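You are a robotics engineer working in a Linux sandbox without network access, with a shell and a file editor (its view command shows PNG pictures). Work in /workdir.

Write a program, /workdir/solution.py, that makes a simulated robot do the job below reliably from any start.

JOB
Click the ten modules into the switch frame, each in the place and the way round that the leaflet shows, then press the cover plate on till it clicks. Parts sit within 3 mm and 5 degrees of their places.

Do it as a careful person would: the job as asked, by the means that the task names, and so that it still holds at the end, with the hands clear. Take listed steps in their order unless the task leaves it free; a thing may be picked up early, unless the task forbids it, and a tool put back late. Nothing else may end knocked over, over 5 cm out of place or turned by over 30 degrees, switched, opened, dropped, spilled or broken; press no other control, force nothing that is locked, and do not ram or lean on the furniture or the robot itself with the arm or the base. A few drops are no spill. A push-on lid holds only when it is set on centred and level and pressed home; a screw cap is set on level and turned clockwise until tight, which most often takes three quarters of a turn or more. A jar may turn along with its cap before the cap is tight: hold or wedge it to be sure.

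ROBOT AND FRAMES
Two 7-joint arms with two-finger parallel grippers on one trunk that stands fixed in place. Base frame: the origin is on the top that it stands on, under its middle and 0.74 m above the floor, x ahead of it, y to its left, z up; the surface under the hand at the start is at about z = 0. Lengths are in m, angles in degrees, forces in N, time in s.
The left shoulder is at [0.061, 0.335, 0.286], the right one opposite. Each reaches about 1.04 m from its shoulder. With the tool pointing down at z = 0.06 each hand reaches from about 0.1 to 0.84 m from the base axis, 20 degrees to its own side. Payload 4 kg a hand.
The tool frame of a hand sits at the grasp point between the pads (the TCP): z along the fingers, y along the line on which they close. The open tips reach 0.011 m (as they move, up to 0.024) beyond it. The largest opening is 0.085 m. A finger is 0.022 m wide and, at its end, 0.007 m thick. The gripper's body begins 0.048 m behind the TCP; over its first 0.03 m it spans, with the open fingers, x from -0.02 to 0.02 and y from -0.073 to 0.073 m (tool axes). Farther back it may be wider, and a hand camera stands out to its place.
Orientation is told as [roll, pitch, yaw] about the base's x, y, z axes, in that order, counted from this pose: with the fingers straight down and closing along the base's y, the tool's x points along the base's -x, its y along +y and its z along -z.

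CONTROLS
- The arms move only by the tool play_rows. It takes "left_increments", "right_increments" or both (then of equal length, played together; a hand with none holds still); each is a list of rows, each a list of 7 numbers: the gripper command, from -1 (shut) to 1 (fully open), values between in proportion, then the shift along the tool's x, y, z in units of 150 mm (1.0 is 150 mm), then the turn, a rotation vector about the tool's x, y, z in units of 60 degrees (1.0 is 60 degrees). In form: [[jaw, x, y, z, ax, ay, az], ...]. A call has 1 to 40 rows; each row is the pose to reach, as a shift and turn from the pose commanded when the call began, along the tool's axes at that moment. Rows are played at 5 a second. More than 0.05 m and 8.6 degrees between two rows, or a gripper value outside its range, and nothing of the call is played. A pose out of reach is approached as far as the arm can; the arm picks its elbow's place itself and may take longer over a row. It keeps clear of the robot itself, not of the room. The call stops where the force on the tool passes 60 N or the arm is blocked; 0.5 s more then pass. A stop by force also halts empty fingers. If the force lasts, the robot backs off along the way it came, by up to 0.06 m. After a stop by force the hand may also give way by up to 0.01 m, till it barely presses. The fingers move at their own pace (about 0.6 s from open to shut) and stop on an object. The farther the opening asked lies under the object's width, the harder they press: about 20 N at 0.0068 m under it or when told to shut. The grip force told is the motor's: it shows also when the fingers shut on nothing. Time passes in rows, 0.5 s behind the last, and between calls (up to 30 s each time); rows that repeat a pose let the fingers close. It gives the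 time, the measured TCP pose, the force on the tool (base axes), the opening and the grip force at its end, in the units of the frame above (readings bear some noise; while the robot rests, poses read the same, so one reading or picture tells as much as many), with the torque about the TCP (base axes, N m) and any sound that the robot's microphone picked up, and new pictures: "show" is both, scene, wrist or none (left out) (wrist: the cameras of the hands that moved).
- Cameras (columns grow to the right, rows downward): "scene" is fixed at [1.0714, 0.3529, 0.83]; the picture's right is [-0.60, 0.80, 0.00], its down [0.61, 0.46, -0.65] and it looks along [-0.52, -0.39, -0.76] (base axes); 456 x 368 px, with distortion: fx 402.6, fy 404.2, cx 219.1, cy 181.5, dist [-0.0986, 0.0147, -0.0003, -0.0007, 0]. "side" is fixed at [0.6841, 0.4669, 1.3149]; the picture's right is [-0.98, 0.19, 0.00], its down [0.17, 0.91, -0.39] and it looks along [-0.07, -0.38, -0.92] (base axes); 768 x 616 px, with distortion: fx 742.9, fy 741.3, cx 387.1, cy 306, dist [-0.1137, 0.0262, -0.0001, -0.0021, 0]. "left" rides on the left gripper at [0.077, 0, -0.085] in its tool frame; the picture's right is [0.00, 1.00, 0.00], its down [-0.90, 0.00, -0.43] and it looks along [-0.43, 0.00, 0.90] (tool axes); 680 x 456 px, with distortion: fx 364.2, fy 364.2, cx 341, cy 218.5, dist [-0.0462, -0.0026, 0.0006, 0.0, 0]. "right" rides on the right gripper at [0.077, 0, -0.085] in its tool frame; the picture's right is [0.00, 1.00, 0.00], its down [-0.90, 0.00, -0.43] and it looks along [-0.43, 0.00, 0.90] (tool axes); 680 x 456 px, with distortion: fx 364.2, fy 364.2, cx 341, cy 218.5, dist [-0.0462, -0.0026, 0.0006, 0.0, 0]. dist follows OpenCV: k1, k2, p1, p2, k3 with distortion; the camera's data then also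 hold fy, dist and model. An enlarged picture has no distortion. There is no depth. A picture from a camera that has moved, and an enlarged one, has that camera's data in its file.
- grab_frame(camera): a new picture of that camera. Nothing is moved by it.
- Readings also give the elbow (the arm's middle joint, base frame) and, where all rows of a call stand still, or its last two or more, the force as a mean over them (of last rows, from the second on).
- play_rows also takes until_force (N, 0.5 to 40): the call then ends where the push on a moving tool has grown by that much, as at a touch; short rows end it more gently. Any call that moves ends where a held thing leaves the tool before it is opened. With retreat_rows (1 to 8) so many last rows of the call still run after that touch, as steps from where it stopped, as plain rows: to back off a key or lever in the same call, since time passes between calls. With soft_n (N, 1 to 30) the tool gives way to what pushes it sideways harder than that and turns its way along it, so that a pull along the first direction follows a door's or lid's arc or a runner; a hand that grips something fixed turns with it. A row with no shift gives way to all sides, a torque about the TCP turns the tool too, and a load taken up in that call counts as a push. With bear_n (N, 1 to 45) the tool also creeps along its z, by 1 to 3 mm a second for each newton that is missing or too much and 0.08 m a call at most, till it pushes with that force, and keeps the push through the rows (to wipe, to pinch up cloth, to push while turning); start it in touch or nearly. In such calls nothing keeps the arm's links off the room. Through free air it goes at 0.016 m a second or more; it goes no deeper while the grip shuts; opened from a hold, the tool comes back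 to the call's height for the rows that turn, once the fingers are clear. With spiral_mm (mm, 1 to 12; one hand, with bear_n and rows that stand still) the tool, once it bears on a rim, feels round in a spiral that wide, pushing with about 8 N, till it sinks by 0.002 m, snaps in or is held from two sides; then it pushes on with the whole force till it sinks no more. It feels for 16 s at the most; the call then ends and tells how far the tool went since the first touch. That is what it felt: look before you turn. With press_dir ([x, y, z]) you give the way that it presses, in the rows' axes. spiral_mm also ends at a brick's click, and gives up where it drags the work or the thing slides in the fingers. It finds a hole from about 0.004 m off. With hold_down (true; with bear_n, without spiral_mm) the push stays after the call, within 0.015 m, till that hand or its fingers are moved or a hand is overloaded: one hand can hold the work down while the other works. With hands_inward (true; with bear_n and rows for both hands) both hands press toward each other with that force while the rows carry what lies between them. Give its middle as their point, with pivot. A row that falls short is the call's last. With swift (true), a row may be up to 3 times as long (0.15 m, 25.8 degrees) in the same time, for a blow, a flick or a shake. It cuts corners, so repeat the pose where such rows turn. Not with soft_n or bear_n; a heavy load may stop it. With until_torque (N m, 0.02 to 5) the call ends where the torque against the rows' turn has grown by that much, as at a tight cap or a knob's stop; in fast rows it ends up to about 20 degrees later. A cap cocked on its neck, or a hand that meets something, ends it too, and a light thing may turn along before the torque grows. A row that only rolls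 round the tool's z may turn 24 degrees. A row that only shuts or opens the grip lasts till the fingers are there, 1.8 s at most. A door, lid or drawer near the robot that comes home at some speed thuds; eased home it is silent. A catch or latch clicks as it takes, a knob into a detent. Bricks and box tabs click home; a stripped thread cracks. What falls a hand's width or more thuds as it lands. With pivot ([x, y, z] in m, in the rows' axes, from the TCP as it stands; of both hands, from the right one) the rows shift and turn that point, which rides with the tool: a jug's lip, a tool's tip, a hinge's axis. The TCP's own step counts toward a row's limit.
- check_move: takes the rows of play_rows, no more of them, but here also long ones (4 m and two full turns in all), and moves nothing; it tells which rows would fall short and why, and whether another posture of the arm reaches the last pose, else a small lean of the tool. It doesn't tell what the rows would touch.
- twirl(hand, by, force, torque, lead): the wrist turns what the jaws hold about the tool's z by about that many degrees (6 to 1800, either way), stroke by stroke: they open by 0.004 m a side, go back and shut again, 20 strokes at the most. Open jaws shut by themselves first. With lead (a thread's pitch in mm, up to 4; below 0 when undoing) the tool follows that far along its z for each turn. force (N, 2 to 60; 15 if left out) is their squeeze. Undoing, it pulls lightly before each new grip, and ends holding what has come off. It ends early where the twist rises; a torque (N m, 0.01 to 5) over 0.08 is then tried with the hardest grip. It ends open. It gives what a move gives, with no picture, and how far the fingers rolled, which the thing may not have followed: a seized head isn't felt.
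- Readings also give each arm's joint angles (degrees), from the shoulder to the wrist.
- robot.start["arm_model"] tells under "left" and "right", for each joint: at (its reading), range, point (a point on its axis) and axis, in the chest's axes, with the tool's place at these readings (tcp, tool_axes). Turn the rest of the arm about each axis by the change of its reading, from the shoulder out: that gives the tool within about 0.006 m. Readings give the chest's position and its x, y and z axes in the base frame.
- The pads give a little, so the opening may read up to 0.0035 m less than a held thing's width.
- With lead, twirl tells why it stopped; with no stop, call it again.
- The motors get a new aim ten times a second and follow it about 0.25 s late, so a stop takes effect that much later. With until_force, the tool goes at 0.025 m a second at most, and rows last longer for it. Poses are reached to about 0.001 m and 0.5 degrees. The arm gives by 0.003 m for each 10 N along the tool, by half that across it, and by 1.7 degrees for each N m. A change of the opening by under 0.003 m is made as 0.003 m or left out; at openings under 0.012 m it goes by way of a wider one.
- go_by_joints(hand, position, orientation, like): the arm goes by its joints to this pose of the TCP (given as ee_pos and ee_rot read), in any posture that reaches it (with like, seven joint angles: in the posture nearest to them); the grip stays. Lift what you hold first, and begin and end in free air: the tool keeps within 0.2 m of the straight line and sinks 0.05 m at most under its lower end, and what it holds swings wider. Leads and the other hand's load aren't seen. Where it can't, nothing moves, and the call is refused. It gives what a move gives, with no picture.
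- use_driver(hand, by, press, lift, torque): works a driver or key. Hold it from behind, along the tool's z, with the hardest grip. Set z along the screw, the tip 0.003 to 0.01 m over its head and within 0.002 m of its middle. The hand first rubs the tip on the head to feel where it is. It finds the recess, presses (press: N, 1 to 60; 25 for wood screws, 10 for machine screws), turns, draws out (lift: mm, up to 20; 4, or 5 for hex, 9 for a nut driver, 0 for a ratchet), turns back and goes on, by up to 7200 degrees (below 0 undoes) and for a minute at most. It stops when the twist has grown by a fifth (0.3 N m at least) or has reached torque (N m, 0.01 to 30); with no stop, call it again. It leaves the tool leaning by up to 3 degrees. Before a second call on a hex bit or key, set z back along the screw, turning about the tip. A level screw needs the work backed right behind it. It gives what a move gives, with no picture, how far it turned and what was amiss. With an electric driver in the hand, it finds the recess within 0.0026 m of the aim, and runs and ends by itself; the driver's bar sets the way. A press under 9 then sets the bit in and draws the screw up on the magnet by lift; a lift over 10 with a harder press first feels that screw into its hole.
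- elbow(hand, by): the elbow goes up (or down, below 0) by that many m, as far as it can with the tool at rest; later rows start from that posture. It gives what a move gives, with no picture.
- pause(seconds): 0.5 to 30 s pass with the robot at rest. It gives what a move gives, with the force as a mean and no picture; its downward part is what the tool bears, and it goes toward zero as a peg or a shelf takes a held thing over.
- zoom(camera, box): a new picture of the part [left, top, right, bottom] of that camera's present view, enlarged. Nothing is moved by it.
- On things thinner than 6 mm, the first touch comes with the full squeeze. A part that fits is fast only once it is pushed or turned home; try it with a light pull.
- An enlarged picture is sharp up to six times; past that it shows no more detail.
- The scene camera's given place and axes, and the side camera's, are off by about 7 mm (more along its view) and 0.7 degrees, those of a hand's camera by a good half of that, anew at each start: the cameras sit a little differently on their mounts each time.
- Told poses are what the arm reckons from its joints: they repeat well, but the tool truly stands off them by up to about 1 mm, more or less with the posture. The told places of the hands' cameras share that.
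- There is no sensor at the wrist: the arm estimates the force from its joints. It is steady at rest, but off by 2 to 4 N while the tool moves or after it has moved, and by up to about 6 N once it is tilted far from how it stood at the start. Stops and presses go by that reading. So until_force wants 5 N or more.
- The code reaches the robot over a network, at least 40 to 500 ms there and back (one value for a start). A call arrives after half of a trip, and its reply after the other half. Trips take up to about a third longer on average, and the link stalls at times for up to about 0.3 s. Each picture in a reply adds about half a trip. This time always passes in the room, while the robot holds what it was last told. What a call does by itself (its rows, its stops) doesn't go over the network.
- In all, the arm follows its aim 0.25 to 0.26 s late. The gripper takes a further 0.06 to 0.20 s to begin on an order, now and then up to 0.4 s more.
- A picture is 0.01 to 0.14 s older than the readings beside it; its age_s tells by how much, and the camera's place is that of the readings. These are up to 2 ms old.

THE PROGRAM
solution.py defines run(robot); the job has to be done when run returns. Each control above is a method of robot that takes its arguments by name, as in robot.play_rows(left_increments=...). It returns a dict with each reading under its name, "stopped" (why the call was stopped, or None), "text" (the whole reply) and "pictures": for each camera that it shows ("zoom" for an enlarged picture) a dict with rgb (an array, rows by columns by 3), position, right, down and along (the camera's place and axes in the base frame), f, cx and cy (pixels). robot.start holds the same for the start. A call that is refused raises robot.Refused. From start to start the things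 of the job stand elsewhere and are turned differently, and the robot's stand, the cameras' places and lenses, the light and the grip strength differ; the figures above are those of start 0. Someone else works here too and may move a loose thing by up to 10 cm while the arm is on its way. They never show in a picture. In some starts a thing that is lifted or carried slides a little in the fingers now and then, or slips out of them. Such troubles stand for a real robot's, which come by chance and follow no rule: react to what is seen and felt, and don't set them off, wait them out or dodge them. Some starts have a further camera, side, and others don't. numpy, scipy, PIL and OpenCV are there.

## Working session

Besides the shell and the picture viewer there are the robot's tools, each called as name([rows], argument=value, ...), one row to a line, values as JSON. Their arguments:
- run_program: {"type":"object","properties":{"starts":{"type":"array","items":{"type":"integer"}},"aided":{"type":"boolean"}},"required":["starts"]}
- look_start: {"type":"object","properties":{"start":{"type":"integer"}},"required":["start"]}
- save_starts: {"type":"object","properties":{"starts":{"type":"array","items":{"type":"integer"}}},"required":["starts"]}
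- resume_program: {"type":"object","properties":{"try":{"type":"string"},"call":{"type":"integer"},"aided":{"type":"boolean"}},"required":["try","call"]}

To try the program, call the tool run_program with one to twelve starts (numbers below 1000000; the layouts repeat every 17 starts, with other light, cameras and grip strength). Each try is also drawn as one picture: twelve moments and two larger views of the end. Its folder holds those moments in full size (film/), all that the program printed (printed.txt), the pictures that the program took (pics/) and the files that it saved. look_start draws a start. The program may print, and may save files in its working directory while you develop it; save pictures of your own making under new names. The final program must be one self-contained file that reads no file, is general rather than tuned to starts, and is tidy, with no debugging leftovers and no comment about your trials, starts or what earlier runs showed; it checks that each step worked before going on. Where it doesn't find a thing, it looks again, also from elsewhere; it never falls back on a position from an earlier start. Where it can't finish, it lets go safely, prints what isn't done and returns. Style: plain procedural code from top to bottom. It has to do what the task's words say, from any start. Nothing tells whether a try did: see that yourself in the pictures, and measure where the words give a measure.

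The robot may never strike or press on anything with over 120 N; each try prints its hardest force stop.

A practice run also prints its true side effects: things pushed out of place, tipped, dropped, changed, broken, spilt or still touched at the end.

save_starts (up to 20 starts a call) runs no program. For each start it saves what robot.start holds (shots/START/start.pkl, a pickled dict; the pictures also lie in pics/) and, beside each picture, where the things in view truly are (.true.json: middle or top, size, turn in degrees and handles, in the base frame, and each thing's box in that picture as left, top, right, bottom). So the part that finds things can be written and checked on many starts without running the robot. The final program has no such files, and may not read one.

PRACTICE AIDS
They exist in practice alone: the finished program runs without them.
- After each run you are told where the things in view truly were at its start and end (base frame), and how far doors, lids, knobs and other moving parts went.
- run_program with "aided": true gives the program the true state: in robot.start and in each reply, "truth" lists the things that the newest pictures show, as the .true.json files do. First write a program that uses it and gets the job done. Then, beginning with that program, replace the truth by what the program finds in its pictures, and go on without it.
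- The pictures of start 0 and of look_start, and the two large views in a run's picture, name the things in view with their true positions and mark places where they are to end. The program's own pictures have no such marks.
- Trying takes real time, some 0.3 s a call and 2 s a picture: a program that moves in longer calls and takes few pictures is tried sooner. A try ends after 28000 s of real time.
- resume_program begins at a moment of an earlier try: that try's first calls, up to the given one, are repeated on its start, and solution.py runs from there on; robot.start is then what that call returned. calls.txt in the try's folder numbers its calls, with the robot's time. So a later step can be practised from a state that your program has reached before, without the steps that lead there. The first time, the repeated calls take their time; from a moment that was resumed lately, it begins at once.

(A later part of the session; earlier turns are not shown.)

```bash
cd /workdir && cat src/50_see* src/60_find*
```

```text
# ---------------------------------------------------------------- pictures

def make_view(camera, picture):
    """A picture freed of distortion, with its camera's told pose and the pixels that the arms leave open."""
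    rgb, f, centre = picture["rgb"], picture["f"], np.array([picture["cx"], picture["cy"]])
    if "dist" in picture:
        lens, plain = (np.array([[f, 0, centre[0]], [0, fy, centre[1]], [0, 0, 1]]) for fy in (picture["fy"], f))
        maps = cv2.initUndistortRectifyMap(lens, np.array(picture["dist"]), None, plain, rgb.shape[1::-1], cv2.CV_32FC1)
        rgb = cv2.remap(rgb, *maps, cv2.INTER_LINEAR, borderMode=cv2.BORDER_REPLICATE)
    axes = Rotation.from_matrix(np.c_[picture["right"], picture["down"], picture["along"]]).as_matrix()
    smooth = cv2.GaussianBlur(rgb.astype(np.float32), (0, 0), 0.8)
    view = SimpleNamespace(camera=camera, told=pose(picture["position"], axes), f=f, centre=centre, rgb=smooth,
                           log=np.log(smooth + 15), open=np.ones(rgb.shape[:2], np.uint8))
    balls = [placed(tool(hand), hand_balls(opening(hand))) for hand in HANDS]
    balls += [link_balls(hand, joints(hand), 0.1)[0] for hand in HANDS]
    balls = np.vstack(balls + [np.linspace([*a, radius], [*b, radius], 20) for a, b, radius in stand()])
    depths = (balls[:, :3] - view.told[:3, 3]) @ axes[:, 2]
    for middle, radius, depth in zip(project(view, balls[:, :3]), balls[:, 3], depths):
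        if depth > radius + 0.02:
            cv2.circle(view.open, middle.round().astype(int).tolist(), int(1.15 * f * radius / depth) + 2, 0, -1)
    return view


def eye(view):
    """The camera's pose, with what has been learnt of how it really sits."""
    return view.told @ world.mount_errors.get(view.camera, np.eye(4))


def project(view, points, camera_pose=None):
    local = apply(np.linalg.inv(eye(view) if camera_pose is None else camera_pose), points)
    return local[..., :2] / np.maximum(local[..., 2:], 0.01) * view.f + view.centre


def sample(image, pixels):
    """The image at these places (a table of columns and rows), and zero outside it."""
    return cv2.remap(np.asarray(image, np.float32), np.asarray(pixels, np.float32), None, cv2.INTER_LINEAR)


def silhouette(view, solids):
    """The pixels covered by convex solids, each given by its corners."""
    mask = np.zeros_like(view.open)
    for corners in solids:
        cv2.fillConvexPoly(mask, cv2.convexHull(np.clip(project(view, corners), -9999, 9999).round().astype(np.int32)), 1)
    return mask


def block_corners(blocks):
    return [apply(T, grid(*[(-1, 1)] * 3) * half) for T, half in blocks]


def tint(rgb):
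    """Colour without brightness: red against blue, and green against both."""
    log = np.log(rgb + 6)
    return np.stack([log[..., 0] - log[..., 2], 2 * log[..., 1] - log[..., 0] - log[..., 2]], -1)


def learn_wood(view):
    """Takes the warmest large part of a wide picture for the bench."""
    tints = tint(view.rgb[::3, ::3]).reshape(-1, 2)
    warm = tints[tints[:, 0] > np.percentile(tints[:, 0], 95) - 0.15]
    if len(warm) >= world.wood_counts.get(view.camera, 0) or np.median(warm[:, 0]) > world.wood[view.camera][0] + 0.15:
        world.wood[view.camera], world.wood_counts[view.camera] = np.median(warm, 0), len(warm)
        world.wood_colours[view.camera] = np.median(view.rgb[wood_pixels(view)], 0)


def off_wood(view):
    return tint(view.rgb) - world.wood[view.camera]


def wood_pixels(view):
    difference = off_wood(view)
    return (np.linalg.norm(difference, axis=-1) < 0.23) & (view.open > 0)


def wide_view(hand):
    view = make_view(hand, command("grab_frame", camera=hand)["pictures"][hand])
    learn_wood(view)
    return view


def close_view(hand, point, radius):
    """An enlarged picture of what lies within this radius of the point."""
    camera = world.cameras[hand]
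    local = apply(np.linalg.inv(tool(hand) @ camera.mount), point)
    middle, half = local[:2] / local[2] * camera.f + camera.centre, radius / local[2] * camera.f
    low, high = np.clip([middle - half, middle + half], 0, camera.size).astype(int)
    return make_view(hand, command("zoom", camera=hand, box=low.tolist() + high.tolist())["pictures"]["zoom"])


def bring_camera(point, distance, hands=HANDS, leans=(0, 13, 25, 38), yaws=range(0, 360, 20), wish=None):
    """Brings a hand's camera to look at the point; wish may give a further cost for each viewing direction."""
    choices = []
    for hand in hands:
        blocks, balls = obstacles(hand), hand_balls(opening(hand))
        back = np.linalg.inv(world.cameras[hand].mount)
        for lean, yaw in grid(leans, yaws):
            axes = turn(Z, yaw) @ turn(Y, -lean)
            along = -axes[:, 2]
            T = pose(point - distance * along, axes @ turn(Y, -7) @ np.c_[Y, X, -Z]) @ back
            if clearance(placed(T, balls), blocks) > 0.04:
                posture, cost = best_posture(hand, T, blocks, joints(hand))
                cost += (wish(along) if wish else lean / 15) + 1.5 * (hand in world.parked) + world.random.uniform(0, 0.5)
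                choices.append((cost, hand, T, posture))
    _, hand, T, posture = cheapest(choices, "no camera can look there")
    take_turn(hand)
    travel(hand, T, posture)
    return hand


# ---------------------------------------------------------------- fitting shapes to edges

def edge_pixels(view, shape, T):
    """Where the shape's edge points lie in the picture, the normals there, and which can be seen."""
    points = apply(T, shape.points)
    pixels = project(view, points)
    along = project(view, points + MM * shape.tangents @ T[:3, :3].T) - pixels
    normals = along[:, ::-1] * [1, -1] / (np.linalg.norm(along, axis=1, keepdims=True) + 1e-9)
    return pixels, normals, ~hidden(points, eye(view)[:3, 3], shape, T)


def pixels_per_metre(view, point):
    return view.f / ((point - eye(view)[:3, 3]) @ eye(view)[:3, 2])


def match_edges(view, shape, T, reach, screens=None):
    """For each edge point of the shape, the best edge in the picture within about this reach.

    Screens are stacked blocks that may stand in front of the shape.
    """
    pixels, normals, visible = edge_pixels(view, shape, T)
    visible &= sample(view.open, [pixels])[0] > 0.99
    if screens:
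        visible &= ~screened(apply(T, shape.points), eye(view)[:3, 3], screens)
    scale = pixels_per_metre(view, T[:3, 3])
    width = max(reach * scale, 1.2)
    steps = np.arange(-int(2 * width) - 3, int(2 * width) + 4)
    lines = pixels[:, None] + steps[:, None] * normals[:, None]
    along = normals[:, None, ::-1] * [1, -1]
    profile = np.mean([cv2.remap(view.log, (lines + k * along).astype(np.float32), None, cv2.INTER_LINEAR,
                                 borderMode=cv2.BORDER_REPLICATE) for k in (-3, -1, 1, 3)], 0)
    slope = np.linalg.norm(profile[:, 2:] - profile[:, :-2], axis=2)
    before, here, after = slope[:, :-2], slope[:, 1:-1], slope[:, 2:]
    offsets = steps[2:-2] + np.clip(0.5 * (before - after) / np.minimum(before - 2 * here + after, -1e-6), -1, 1)
    peaks = (here >= before) & (here > after) & (here > 0.035)
    merit = peaks * np.sqrt(np.minimum(here / 0.3, 1)) * np.exp(-0.5 * (offsets / width) ** 2)
    best = np.arange(len(pixels)), merit.argmax(1)
    return SimpleNamespace(pixels=pixels, normals=normals, visible=visible, weights=merit[best] * visible,
                           targets=np.sum(normals * pixels, 1) + offsets[best], scale=scale)


def misfit(view, shape, T, match, camera_pose=None):
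    """Weighted distances in m between the shape's edge points and their matches."""
    pixels = project(view, apply(T, shape.points), camera_pose)
    return (np.sum(pixels * match.normals, 1) - match.targets) * match.weights / match.scale


def leeway(shifts, turns, axes=np.eye(3)):
    """How far a pose may be expected to be off: along (mm) and about (degrees) the given axes."""
    return np.kron(np.eye(2), axes) * np.r_[np.multiply(shifts, MM), np.radians(turns)]


def fit(views, shape, T, freedom, reaches=(3, 2, 1.2, 0.7, 0.4), screens=None):
    """Moves the shape from T, within its leeway, until its edges lie on those of the pictures.

    Returns the pose and the matches in the last picture.
    """
    step = np.zeros(6)
    for reach in np.multiply(reaches, MM):
        poses = [nudged(T, freedom @ (step + 0.01 * d)) for d in np.eye(7, 6, -1)]
        matches = [(view, match_edges(view, shape, poses[0], reach, screens)) for view in views]
        now, *moved = (np.hstack([misfit(view, shape, each, match) for view, match in matches]) / (1.5 * reach) for each in poses)
        slopes = (np.array(moved) - now) / 0.01
        step -= np.linalg.solve(slopes @ slopes.T + np.eye(6), slopes @ now + step)
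    T = nudged(T, freedom @ step)
    return T, match_edges(views[-1], shape, T, 0.5 * MM, screens)


def share(flags, among):
    return np.sum(flags & among) / max(among.sum(), 1)


def support(match):
    """The share of the visible edge points that have an edge under them."""
    return share(match.weights > 0.25, match.visible)


def search(view, guesses, radius, cell, covers=()):
    """Shifts each guess (shape, pose) sideways by up to the radius to where its edges fit best.

    Edges in front of the covers, which are blocks, do not count. Returns the score and the pose for each guess.
    """
    zoom = 1 / (cell * pixels_per_metre(view, guesses[0][1][:3, 3]))
    small, open_pixels = (cv2.resize(image, None, fx=zoom, fy=zoom, interpolation=cv2.INTER_AREA)
                          for image in (view.log, np.float32(view.open & ~silhouette(view, block_corners(covers)))))
    dx, dy = cv2.Sobel(small, -1, 1, 0), cv2.Sobel(small, -1, 0, 1)
    reach = int(radius / cell)
    layers = []
    for angle in np.arange(8) * np.pi / 8:
        across, along = (np.linalg.norm(dx * np.cos(a) + dy * np.sin(a), axis=2) for a in (angle, angle + np.pi / 2))
        layer = np.sqrt(np.clip(across - along - 0.08, 0, 1)) * open_pixels
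        layers.append(np.pad(cv2.GaussianBlur(cv2.dilate(layer, np.ones((2, 2))), (0, 0), 0.8), reach))
    windows = sliding_window_view(np.float32(layers), (2 * reach + 1,) * 2, axis=(1, 2))
    results = []
    for shape, T in guesses:
        pixels, normals, visible = edge_pixels(view, shape, T)
        columns, rows = np.clip(pixels[visible] * zoom, 0, np.subtract(small.shape[1::-1], 1)).round().astype(int).T
        slants = np.round(np.arctan2(normals[visible, 1], normals[visible, 0]) * 8 / np.pi).astype(int) % 8
        scores = windows[slants, rows, columns].mean(0)
        shift = np.subtract(np.unravel_index(scores.argmax(), scores.shape)[::-1], reach) / zoom
        ray = eye(view)[:3, :3] @ np.append((project(view, T[:3, 3]) + shift - view.centre) / view.f, 1)
        place = eye(view)[:3, 3] + ray * (T[2, 3] - eye(view)[2, 3]) / ray[2]
        results.append((scores.max(), pose(place, T[:3, :3])))
    return results


# ---------------------------------------------------------------- a map of the bench

CELL = 0.004
MAP_X, MAP_Y = np.arange(-0.1, 1.15, CELL), np.arange(-0.7, 0.85, CELL)
CELLS = grid(MAP_X, MAP_Y).reshape(len(MAP_X), len(MAP_Y), 2)


def cells_at(height):
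    return np.dstack([CELLS, np.full(CELLS.shape[:2], height)])


def opened(cells, width):
    """The map without what is narrower than this many cells."""
    return cv2.morphologyEx(np.uint8(cells), cv2.MORPH_OPEN, np.ones((width, width))) > 0


def bench_map(views, height, covers=(), grain=1):
    """The cells at this height through which a view saw wood, and those where views saw only something else."""
    wood, seen = np.zeros((2, *CELLS.shape[:2]), bool)
    for view in views:
        pixels = project(view, cells_at(height))
        open_pixels = view.open & ~silhouette(view, block_corners(covers))
        wood |= opened(sample(wood_pixels(view) & open_pixels, pixels) > 0.7, grain)
        seen |= sample(open_pixels, pixels) > 0.99
    return wood, seen & ~wood


def blue_map(views, height):
    """The share of the views that saw each cell blue."""
    blue, seen = np.zeros((2, *CELLS.shape[:2]))
    for view in views:
        pixels = project(view, cells_at(height))
        blue += sample(np.clip(-off_wood(view)[..., 0] / 0.3 - 1.7, 0, 1) * view.open, pixels)
        seen += sample(view.open, pixels)
    return blue / np.maximum(seen, 1)


def find_pattern(layers, size, yaws, height):
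    """The score and pose at which a pattern fits the maps best.

    Each layer is a map and the boxes (x, y, half x, half y in mm) over which its mean counts toward the score.
    """
    steps = np.arange(-int(size / CELL), int(size / CELL) + 1) * CELL / MM
    choices = []
    for yaw in yaws:
        local = grid(steps, steps) @ turn(Z, yaw)[:2, :2]
        score = 0
        for layer, boxes in layers:
            kernel = np.any([np.all(np.abs(local - box[:2]) < box[2:], 1) for box in boxes], 0).reshape(len(steps), -1)
            score += cv2.filter2D(np.float32(layer), -1, np.float32(kernel / kernel.sum()), borderType=cv2.BORDER_CONSTANT)
        choices.append((score.max(), flat_pose(*CELLS.reshape(-1, 2)[score.argmax()], height, yaw)))
    return max(choices, key=first)


def border(half_x, half_y, width):
    """Four boxes round a rectangle."""
    return [box for side in (-1, 1) for box in ((side * (half_x + width / 2), 0, width / 2, half_y),
                                                (0, side * (half_y + width / 2), half_x, width / 2))]


def find_leaflet(views):
    """The leaflet stands on the bench with bare wood before and beside it. The wall is the bench's edge behind it."""
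    wood, solid = bench_map(views, 0, grain=6)
    foot = [(solid, [(0, 10, 210, 10)]), (wood, [(0, -10, 210, 10)])]
    rest = [(solid, [(0, 60, 210, 40)]), (wood, [(0, -100, 160, 60)]),
            (wood / 2, [(-230, 50, 20, 50)]), (wood / 2, [(230, 50, 20, 50)])]
    coarse = find_pattern(foot + rest, 0.27, range(0, 360, 6), 0)[1]
    near = np.linalg.norm(CELLS - coarse[:2, 3], axis=2) < 0.3
    layers = [(3 * near * layer, boxes) for layer, boxes in foot] + rest
    score, leaflet = find_pattern(layers, 0.27, heading(coarse[:, 0]) + np.arange(-14, 15), 0)
    if score < 6.8:
        raise Setback("the leaflet was not found")
    _, labels, stats, _ = cv2.connectedComponentsWithStats(np.uint8(opened(wood, 12)))
    bench = np.uint8(labels == 1 + stats[1:, cv2.CC_STAT_AREA].argmax())
    walls = [leaflet @ pose(axes=turn(Z, yaw)) for yaw in range(-3, 4)]
    depth, wall = min(((apply(np.linalg.inv(T), cells_at(0)[bench > 0])[:, 1].max(), T) for T in walls),
                      key=first)
    world.leaflet, world.wall = leaflet, wall @ pose((0, np.clip(depth, LEAFLET_DEPTH, LEAFLET_DEPTH + 0.03), 0))
    world.bench = cv2.fillConvexPoly(bench, cv2.convexHull(cv2.findNonZero(bench)), 1) > 0


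def correct_leaflet(views):
    """Puts the leaflet's foot on the line where the wood ends in these views."""
    wood, solid = bench_map(views, 0, grain=3)
    x, y, _ = np.moveaxis(apply(np.linalg.inv(world.leaflet), cells_at(0)), -1, 0)
    near = (np.abs(x) < 0.18) & (np.abs(y) < 0.04)
    if min(np.sum(wood & near), np.sum(solid & near)) > 300:
        lines = grid(np.arange(-0.03, 0.031, 0.002), np.arange(-0.08, 0.081, 0.01))
        votes = (y[near] > lines[:, :1] + lines[:, 1:] * x[near]) @ (1.0 * solid[near] - wood[near])
        offset, slope = lines[votes.argmax()]
        world.leaflet = world.leaflet @ flat_pose(0, offset, 0, np.degrees(slope))


def rough_frame(views):
    wood, solid = bench_map(views, FRAME_HEIGHT)
    layers = [(solid - blue_map(views, FRAME_HEIGHT), [(0, 0, 83, 68)]), (wood, border(83, 68, 24))]
    score, T = find_pattern(layers, 0.14, range(0, 180, 3), FRAME_HEIGHT)
    return T if score > 1.4 else None


def rough_cover(views):
    choices = []
    for height in np.add((BATTEN_HEIGHT, FRAME_HEIGHT + 0.012), COVER_THICKNESS):
        blue = blue_map(views, height)
        layers = [(blue, border(68, 59, 18) + [(0, 0, 68, 13)]),
                  (-blue, border(89, 74, 20) + [(0, y, 68, 23) for y in ROW_Y])]
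        choices.append(find_pattern(layers, 0.15, range(0, 180, 3), height))
    score, T = max(choices, key=first)
    return T if score > 0.35 else None
```

```bash
cd /workdir && cat src/62_survey* src/78_search*
```

```text
# ---------------------------------------------------------------- the survey

def cells_in(blocks, margin=0):
    """The map cells under these blocks or within the margin of them."""
    mask = np.zeros(CELLS.shape[:2], np.uint8)
    for corners in block_corners(grown(blocks, margin)):
        indices = ((corners[:, :2] - CELLS[0, 0]) / CELL).round().astype(np.int32)
        cv2.fillConvexPoly(mask, cv2.convexHull(np.ascontiguousarray(indices[:, ::-1])), 1)
    return mask > 0


def cells_near(point, radius):
    return np.linalg.norm(CELLS - point[:2], axis=2) < radius


def work_area():
    """The cells of the bench that a hand can reach."""
    taken = [block(world.wall, (-2, -0.03, 0), (2, 1, 0)),
             block(world.leaflet, (-LEAFLET_WIDTH / 2, 0, 0), (LEAFLET_WIDTH / 2, LEAFLET_DEPTH, 0))]
    taken += [beam(a, b, radius) for a, b, radius in stand() if a[2] == 0]
    in_reach = np.any([cells_near(arm.shoulder, 0.98) for arm in world.arms.values()], 0) & (CELLS[..., 0] > 0)
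    return (cv2.erode(np.uint8(world.bench), np.ones((15, 15))) > 0) & in_reach & ~cells_in(taken, 0.008)


def survey(focus):
    """Takes wide views from above, first round the focus, until all the work area has been seen.

    After each one it yields the views so far and the cells that they have seen steeply.
    """
    unseen, views = work_area(), []
    seen = np.zeros_like(unseen)
    nearness = np.exp(-np.linalg.norm(CELLS - focus[:2], axis=2) / 0.25)
    while unseen.sum() > 100:
        crowd = cv2.GaussianBlur(np.float32(unseen), (0, 0), 0.08 / CELL) * unseen * nearness
        aim = cells_at(0).reshape(-1, 3)[crowd.argmax()]
        unseen &= ~cells_near(aim, 0.08)
        try:
            view = wide_view(bring_camera(aim, 0.45))
        except Setback:
            continue
        camera = eye(view)[:3, 3]
        open_pixels = view.open & ~silhouette(view, block_corners(furniture()))
        seen |= cells_near(camera, camera[2]) & (sample(open_pixels, project(view, cells_at(0))) > 0.99)
        unseen = opened(unseen & ~seen & ~cells_in(furniture()), 4)
        views.append(view)
        yield views, seen


def find_flat_part(view, shape, guess, radius):
    """The pose of the frame or cover near a rough guess, or None."""
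    T = guess
    for heights, yaws, within, cell in (([0], range(-90, 90, 2), radius, 2), (range(-9, 10, 2), (-1, 0, 1), 0.008, 1)):
        guesses = [(shape, T @ flat_pose(0, 0, height * MM, yaw)) for height, yaw in grid(heights, yaws)]
        _, T = max(search(view, guesses, within, cell * MM), key=first)
    T, match = fit([view], shape, T, leeway((3, 3, 3), (1, 1, 2)), reaches=(2, 1.5, 1, 0.7, 0.4))
    return T if support(match) > 0.7 and match.visible.sum() > 60 else None


def levelled(T, height):
    return flat_pose(T[0, 3], T[1, 3], height, heading(T[:, 0]))


def calibrate(hand):
    """Looks at the frame from several sides, and finds how the camera sits on the hand and where the frame is."""
    views, seen, guess = [], [], world.frame
    inward = heading(guess[:3, 3] - world.arms[hand].shoulder)
    for distance, lean, side in ((0.36, 13, 0), (0.24, 25, 90), (0.22, 45, 0), (0.24, 25, -90), (0.24, 13, 180)):
        wanted = turn(Z, inward + side) @ turn(Y, -lean) @ -Z
        try:
            bring_camera(guess[:3, 3], distance, [hand], (lean, lean - 13, lean + 13), inward + side + np.arange(-40, 41, 10),
                         wish=lambda along: 3 * np.linalg.norm(along - wanted))
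        except Setback:
            continue
        view = close_view(hand, guess[:3, 3], 0.12)
        T = find_flat_part(view, FRAME, guess, 0.04)
        if T is not None:
            views.append(view)
            seen.append(T)
            guess = levelled(T, FRAME_HEIGHT)
    if len(views) < 3:
        raise Setback("the frame was not seen well enough")
    frame_freedom, mount_freedom = leeway((20, 20, 0.1), (0, 0, 5)), leeway((4, 4, 4), (0.7, 0.7, 0.7))

    def residuals(x):
        frame, error = nudged(guess, frame_freedom @ x[:6]), nudged(pose(), mount_freedom @ x[6:])
        return np.concatenate([misfit(view, FRAME, frame, match, view.told @ error) / (2 * MM) for view, match in sights] + [x])

    for _ in range(2):
        sights = [(view, match_edges(view, FRAME, T, 0.5 * MM)) for view, T in zip(views, seen)]
        x = least_squares(residuals, np.zeros(12)).x
        world.mount_errors[hand] = nudged(pose(), mount_freedom @ x[6:])
        world.frame = nudged(guess, frame_freedom @ x[:6])
        seen = [fit([view], FRAME, world.frame, leeway((1, 1, 1), (0.2, 0.2, 0.3)), reaches=(1.5, 1, 0.6))[0] for view in views]
    return views


def with_label_in_front(frame, views):
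    """The frame's pose turned so that its label, a pale strip on the board, lies toward -y."""
    pale = []
    for side in (-1, 1):
        points = apply(frame, grid(np.arange(-45, 46, 3), side * np.arange(74, 81, 2), [(BOARD_HEIGHT - FRAME_HEIGHT) / MM]) * MM)
        flags = []
        for view in views:
            pixels = [project(view, points)]
            visible = (sample(view.open, pixels)[0] > 0.99) & ~hidden(points, eye(view)[:3, 3], FRAME, frame)
            flags += list(sample(wood_pixels(view), pixels)[0][visible] < 0.5)
        pale.append(np.mean(flags) if flags else 0)
    if abs(pale[0] - pale[1]) < 0.2:
        raise Setback("the frame's label was not found")
    return frame if pale[0] > pale[1] else frame @ HALF_TURN


def find_frame():
    """Finds the frame, and on it how the hands' cameras sit."""
    for views, _ in survey(apply(world.leaflet, -0.25 * Y)):
        guess = rough_frame(views)
        if guess is not None:
            try:
                world.frame = guess
                hand = working_hand()
                close_views = calibrate(hand) + calibrate(other_hand(hand))
                world.frame = with_label_in_front(world.frame, close_views)
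                return
            except Setback:
                world.frame = None
    raise Setback("the frame was not found")


def blobs(views, seen):
    """What stands on the seen cells of the bench beside the known things, as blocks."""
    _, solid = bench_map(views, 0.012, grown(big_things() + all_part_blocks(), 3 * MM))
    solid = opened(solid & seen & work_area() & ~cells_in(furniture()), 3)
    count, labels = cv2.connectedComponents(np.uint8(solid))
    found = []
    for label in range(1, count):
        middle, size, yaw = cv2.minAreaRect(np.float32(CELLS[labels == label]))
        if np.sum(labels == label) >= 20:
            half = np.array(size) / 2 + CELL
            found.append(block(flat_pose(*middle, 0, yaw), (*-half, 0), (*half, 0.04)))
    return found


def judge(view, shape, T, match):
    """How well a part at T explains the picture: edges all round it and no wood inside; then, wood outside."""
    mask = silhouette(view, [apply(T, corners) for corners in shape.solids])
    sides = [sample(mask, [match.pixels + side * 0.8 * MM * match.scale * match.normals])[0] > 0.5 for side in (-1, 1)]
    rim = match.visible & (sides[0] != sides[1])
    round_it = np.mean(np.minimum(match.weights[rim] / 0.6, 1)) if rim.sum() > 12 else 0
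    depth = cv2.distanceTransform(mask, cv2.DIST_L2, 3) - cv2.distanceTransform(1 - mask, cv2.DIST_L2, 3)
    depth, wood = depth / match.scale / MM, wood_pixels(view)
    brightness = view.rgb[..., 1] / world.wood_colours[view.camera][1]
    inside = share(wood & (brightness > 0.42) & (brightness < 1.5), (depth > 1) & (view.open > 0))
    outside = share(wood, (depth < -1) & (depth > -4) & (view.open > 0))
    return round_it - min(2 * inside, 0.3), 0.5 * outside + 0.3 * support(match)


def find_module(view, point, radius=0.025):
    """The module that lies within the radius of this point of the bench, or None."""
    guesses = [(shape, flat_pose(*point[:2], 0, yaw) @ rest_pose(shape, way)) for shape, way in product(MODULE, WAYS)
               for yaw in range(0, 180 if way in ("upright", "face") else 360, 8)]
    covers = big_things()
    results = search(view, guesses, radius, 1.2 * MM, covers)
    tried, choices = [], []
    for index in np.argsort([-score for score, _ in results]):
        shape, T = guesses[index][0], results[index][1]
        if len(tried) < 16 and not any(shape is other_shape and apart(T, other)[1] < 20 for other_shape, other in tried):
            tried.append((shape, T))
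            T, match = fit([view], shape, T, leeway((3, 3, 0.5), (0.2, 0.2, 5)), screens=stacked(covers))
            module = make_part(shape, T)
            usual = module.way == "upright" or (module.way == "side" and not module.double)
            choices.append((sum(judge(view, shape, T, match)) + 0.1 * usual, module))
    score, module = max(choices, key=first)
    return module if score > 1.4 and not cells_in(leaflet_blocks())[cells_near(middle_of(module), CELL)].any() else None


def face_choices(view, module):
    """How badly each kind of face fits the module each way round, the best first: error, kind and pose."""
    light = WOOD / world.wood_colours[view.camera]
    choices = []
    for kind, patches in FACES.items():
        if (kind in DOUBLE_KINDS) != module.double:
            continue
        points = (np.array([patch[:3] for patch in patches]) + grid(*[(-1, -0.5, 0, 0.5, 1)] * 2, [0])[:, None]) * MM
        for yaw in range(0, 180 if kind == "blank" else 360, 90 if module.double else 180):
            T = module.pose @ pose(axes=turn(Z, yaw))
            pixels = project(view, apply(T, points))
            errors = np.log((sample(view.rgb, pixels) * light + 15) / (np.array([patch[3] for patch in patches]) + 15))
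            errors -= 0.6 * errors.mean(1, keepdims=True)
            choices.append((np.sqrt(np.mean(errors ** 2, axis=(1, 2))).min(), kind, T))
    return sorted(choices, key=first)


def read_face(view, module):
    """The kind of an upright module and its pose with y toward the top of its face, or None if that is unclear."""
    best, second = face_choices(view, module)[:2]
    return best[1:] if best[0] < 0.22 and best[0] < 0.7 * second[0] else None


def sees(hand, point, spare=None, lean=37):
    """Whether the hand's camera, where it is now, has a steep and open view of the point. Spare is the part there."""
    camera = world.cameras[hand]
    T = tool(hand) @ camera.mount
    local, ray = apply(np.linalg.inv(T), point), T[:3, 3] - point
    pixel = local[:2] / local[2] * camera.f + camera.centre
    line = np.linspace([*point + 0.05 * ray / np.linalg.norm(ray), 0.025], [*point + 0.9 * ray, 0.01], 12)
    return (local[2] > 0 and ray[2] > np.cos(np.radians(lean)) * np.linalg.norm(ray) and np.all(pixel > 60)
            and pixel[0] < camera.size[0] - 60 and pixel[1] < camera.centre[1] + 30 and clearance(line, obstacles(hand, spare)) > 0)


def is_new(part):
    return part.shape is COVER or all(np.linalg.norm(middle_of(part) - middle_of(other)) > 0.018 for other in world.modules)


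def find_modules(views, seen, examined):
    """Looks closely at each unknown thing in these views that is not yet among the examined places.

    What is no module counts as clutter.
    """
    elsewhere = [thing for thing in world.clutter if seen[cells_in([thing])].mean() < 0.5]
    while True:
        things = blobs(views, seen)
        world.clutter = elsewhere + things
        points = [T[:3, 3] * [1, 1, 0.6] for T, half in things if half.max() < 0.07]
        points = [point for point in points if all(np.linalg.norm(point - other) > 0.01 for other in examined)]
        if not points or len(world.modules) >= len(SLOTS):
            return
        hand = working_hand()
        point = max(points, key=lambda point: sees(hand, point))
        examined.append(point)
        if not sees(hand, point):
            hand = bring_camera(point, 0.4)
        module = find_module(close_view(hand, point, 0.055), point)
        if module and is_new(module):
            world.modules.append(module)


# ---------------------------------------------------------------- looking for parts, wherever they have got to

def edge_score(match):
    return np.sum(np.minimum(match.weights / 0.6, 1)) / max(match.visible.sum(), 40)


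def can_lie(part):
    """Whether the part could be where it seems to be: on something, and in nothing but an open slot."""
    middle, points = middle_of(part), apply(part.pose, np.vstack([part.shape.corners, part.shape.points]))
    blocks = room_blocks()[:1] + furniture() + [each for other in parts() for each in solid_blocks(other)]
    over_slot = any(np.linalg.norm((seat(world.frame, slot)[:3, 3] - middle)[:2]) < 0.025 for slot in open_slots())
    room = clearance(np.c_[points, np.zeros(len(points))], stacked(blocks))
    in_frame = clearance(np.array([[*middle, 0]]), stacked([frame_block()])) < 6 * MM
    return is_new(part) and points[:, 2].min() > -5 * MM and room < 6 * MM and (over_slot or not in_frame)


def find_fallen(hand, guesses, radius):
    """Looks for a part that may lie askew on anything, within the radius of some guesses (shape, pose).

    What seems to be one is looked at again from another side. Returns the part and that view, or None.
    """
    shape, T = guesses[-1]
    view = close_view(hand, apply(T, shape.middle), radius + shape.radius + 0.01)
    ray = axes_along(apply(T, shape.middle) - eye(view)[:3, 3])
    results = search(view, guesses, radius, max(1.6 * MM, shape.radius / 40))
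    screens, choices = screens_for(), []
    for index in np.argsort([-score for score, _ in results])[:40]:
        shape, T = guesses[index][0], results[index][1]
        T, match = fit([view], shape, T, leeway((3, 3, 20), (8, 8, 8), ray), reaches=(3, 2.2, 1.6, 1.2, 0.8))
        T, match = fit([view], shape, T, leeway((2, 2, 10), (4, 4, 4), ray), reaches=(1, 0.7, 0.5), screens=screens)
        if is_new(make_part(shape, T)):
            choices.append((edge_score(match), shape, T))
    choices = [choice for choice in sorted(choices, key=first)[::-1][:8] if choice[0] > 0.6]
    if not choices or choices[0][0] < 0.7:
        return None
    _, shape, T = choices[0]
    hand = bring_camera(apply(T, shape.middle), 0.19 + shape.radius, leans=(13, 25, 38),
                        wish=lambda along: 12 * abs(np.linalg.norm(along - ray[:, 2]) - 0.5))
    second = close_view(hand, apply(T, shape.middle), shape.radius + 0.03)
    results = []
    for (_, shape, T), depth in product(choices, range(-16, 17, 4)):
        T, match = fit([view, second], shape, shifted(T, depth * MM * ray[:, 2]), leeway((3, 3, 6), (5, 5, 5), ray),
                       reaches=(2, 1.5, 1), screens=screens)
        T, match = fit([second], shape, T, leeway((1, 1, 1), (1, 1, 1)), reaches=(0.8, 0.5), screens=screens)
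        part = make_part(shape, T)
        results.append(((edge_score(match) + edge_score(match_edges(view, shape, T, MM, screens))) * can_lie(part), part))
    score, part = max(results, key=first)
    return (part, second) if score > 1.45 else None


def find_cover(views):
    """Looks closely at the cover if these views show it."""
    guess = rough_cover(views)
    if guess is None:
        return
    hand = bring_camera(guess[:3, 3], 0.33, leans=(13, 25, 38, 50))
    T = find_flat_part(close_view(hand, guess[:3, 3], 0.14), COVER, guess, 0.04)
    if T is None:
        guesses = [(COVER, levelled(guess, height * MM) @ pose(axes=turn(Z, yaw) @ turn(X, roll) @ turn(Y, pitch)))
                   for height, yaw, roll, pitch in grid(range(8, 81, 12), range(-9, 10, 3), range(-24, 25, 8), range(-24, 25, 8))]
        found = find_fallen(hand, guesses, 0.05)
        if not found:
            return
        T = found[0].pose
    world.cover = make_part(COVER, T if apart(T, world.frame)[1] < 90 else T @ HALF_TURN)
    world.battens = world.battens or [block(levelled(T, 0), (-0.075, -0.085, 0), (0.075, 0.085, BATTEN_HEIGHT - 2 * MM))]
    note_seat(world.cover, ["front"])


def note_seat(part, slots):
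    """Notes it if the part has fallen right into one of these slots."""
    flips = (pose(), HALF_TURN) if part.kind in ("blank", "cover") else [pose()]
    for slot, flip in product(slots, flips):
        distance, angle = apart(part.pose @ flip, seat(world.frame, slot))
        if distance < 5.5 * MM and angle < 3:
            part.slot, part.pose = slot, seat(world.frame, slot)


def find_strays(focus, radius):
    """Looks for the missing modules on and beside all that stands on the bench within this radius, the nearest first."""
    attitudes = [turn(Z, yaw) @ turn(X, tilt) @ turn(Z, spin) for tilt, yaw in grid(range(0, 181, 15), range(0, 360, 15))
                 for spin in np.linspace(0, 180, 1 + int(11.5 * np.sin(np.radians(tilt))), endpoint=False)]
    things = furniture()[len(leaflet_blocks()):] + big_things()[len(leaflet_blocks()):] + world.clutter
    things.append(block(world.leaflet, (-LEAFLET_WIDTH / 2, -0.01, 0), (LEAFLET_WIDTH / 2, -0.01, 0)))
    lattice = np.s_[world.random.integers(12)::12, world.random.integers(12)::12]
    points = cells_at(0.04)[lattice][(cells_in(things, 0.035) & cells_near(focus, radius))[lattice]]
    for point in sorted(points, key=lambda point: np.linalg.norm(point - focus)):
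        doubles = sum(module.double for module in world.modules)
        shapes = [MODULE[0]] * (len(world.modules) - doubles < 8) + [MODULE[1]] * (doubles < 2)
        if not shapes:
            return
        try:
            hand = working_hand()
            if not sees(hand, point, lean=22) or tool(hand)[2, 3] < 0.25:
                hand = bring_camera(point, 0.38)
            found = find_fallen(hand, [(shape, pose(point - axes @ shape.middle, axes))
                                       for shape, axes in product(shapes, attitudes)], 0.032)
        except Setback:
            continue
        if found:
            module, view = found
            world.modules.append(module)
            if module.way == "upright":
                module.kind, module.pose = read_face(view, module) or (None, module.pose)
                note_seat(module, [slot for slot in open_slots() if kind_for(slot) == module.kind])


def all_found():
    return world.cover is not None and len(world.modules) >= len(SLOTS)


def find_parts(focus, lost):
    """Surveys the bench, first round the focus, until the cover and all ten modules are known.

    Lost tells that a part has gone missing at the focus.
    """
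    examined = []
    for views, seen in survey(focus):
        correct_leaflet(views)
        bare = bench_map(views, 0.012)[0]
        world.bare = np.where(seen, bare, world.bare)
        world.modules = [module for module in world.modules
                         if not (lies_flat(module) and (seen & bare)[cells_near(middle_of(module), 2 * CELL)].all())]
        try:
            if world.cover is None:
                find_cover(views)
            find_modules(views, seen, examined)
        except Setback:
            continue
        if lost and len(views) == 1:
            find_strays(focus, 0.12)
        if all_found():
            return
    find_strays(focus, np.inf)
```

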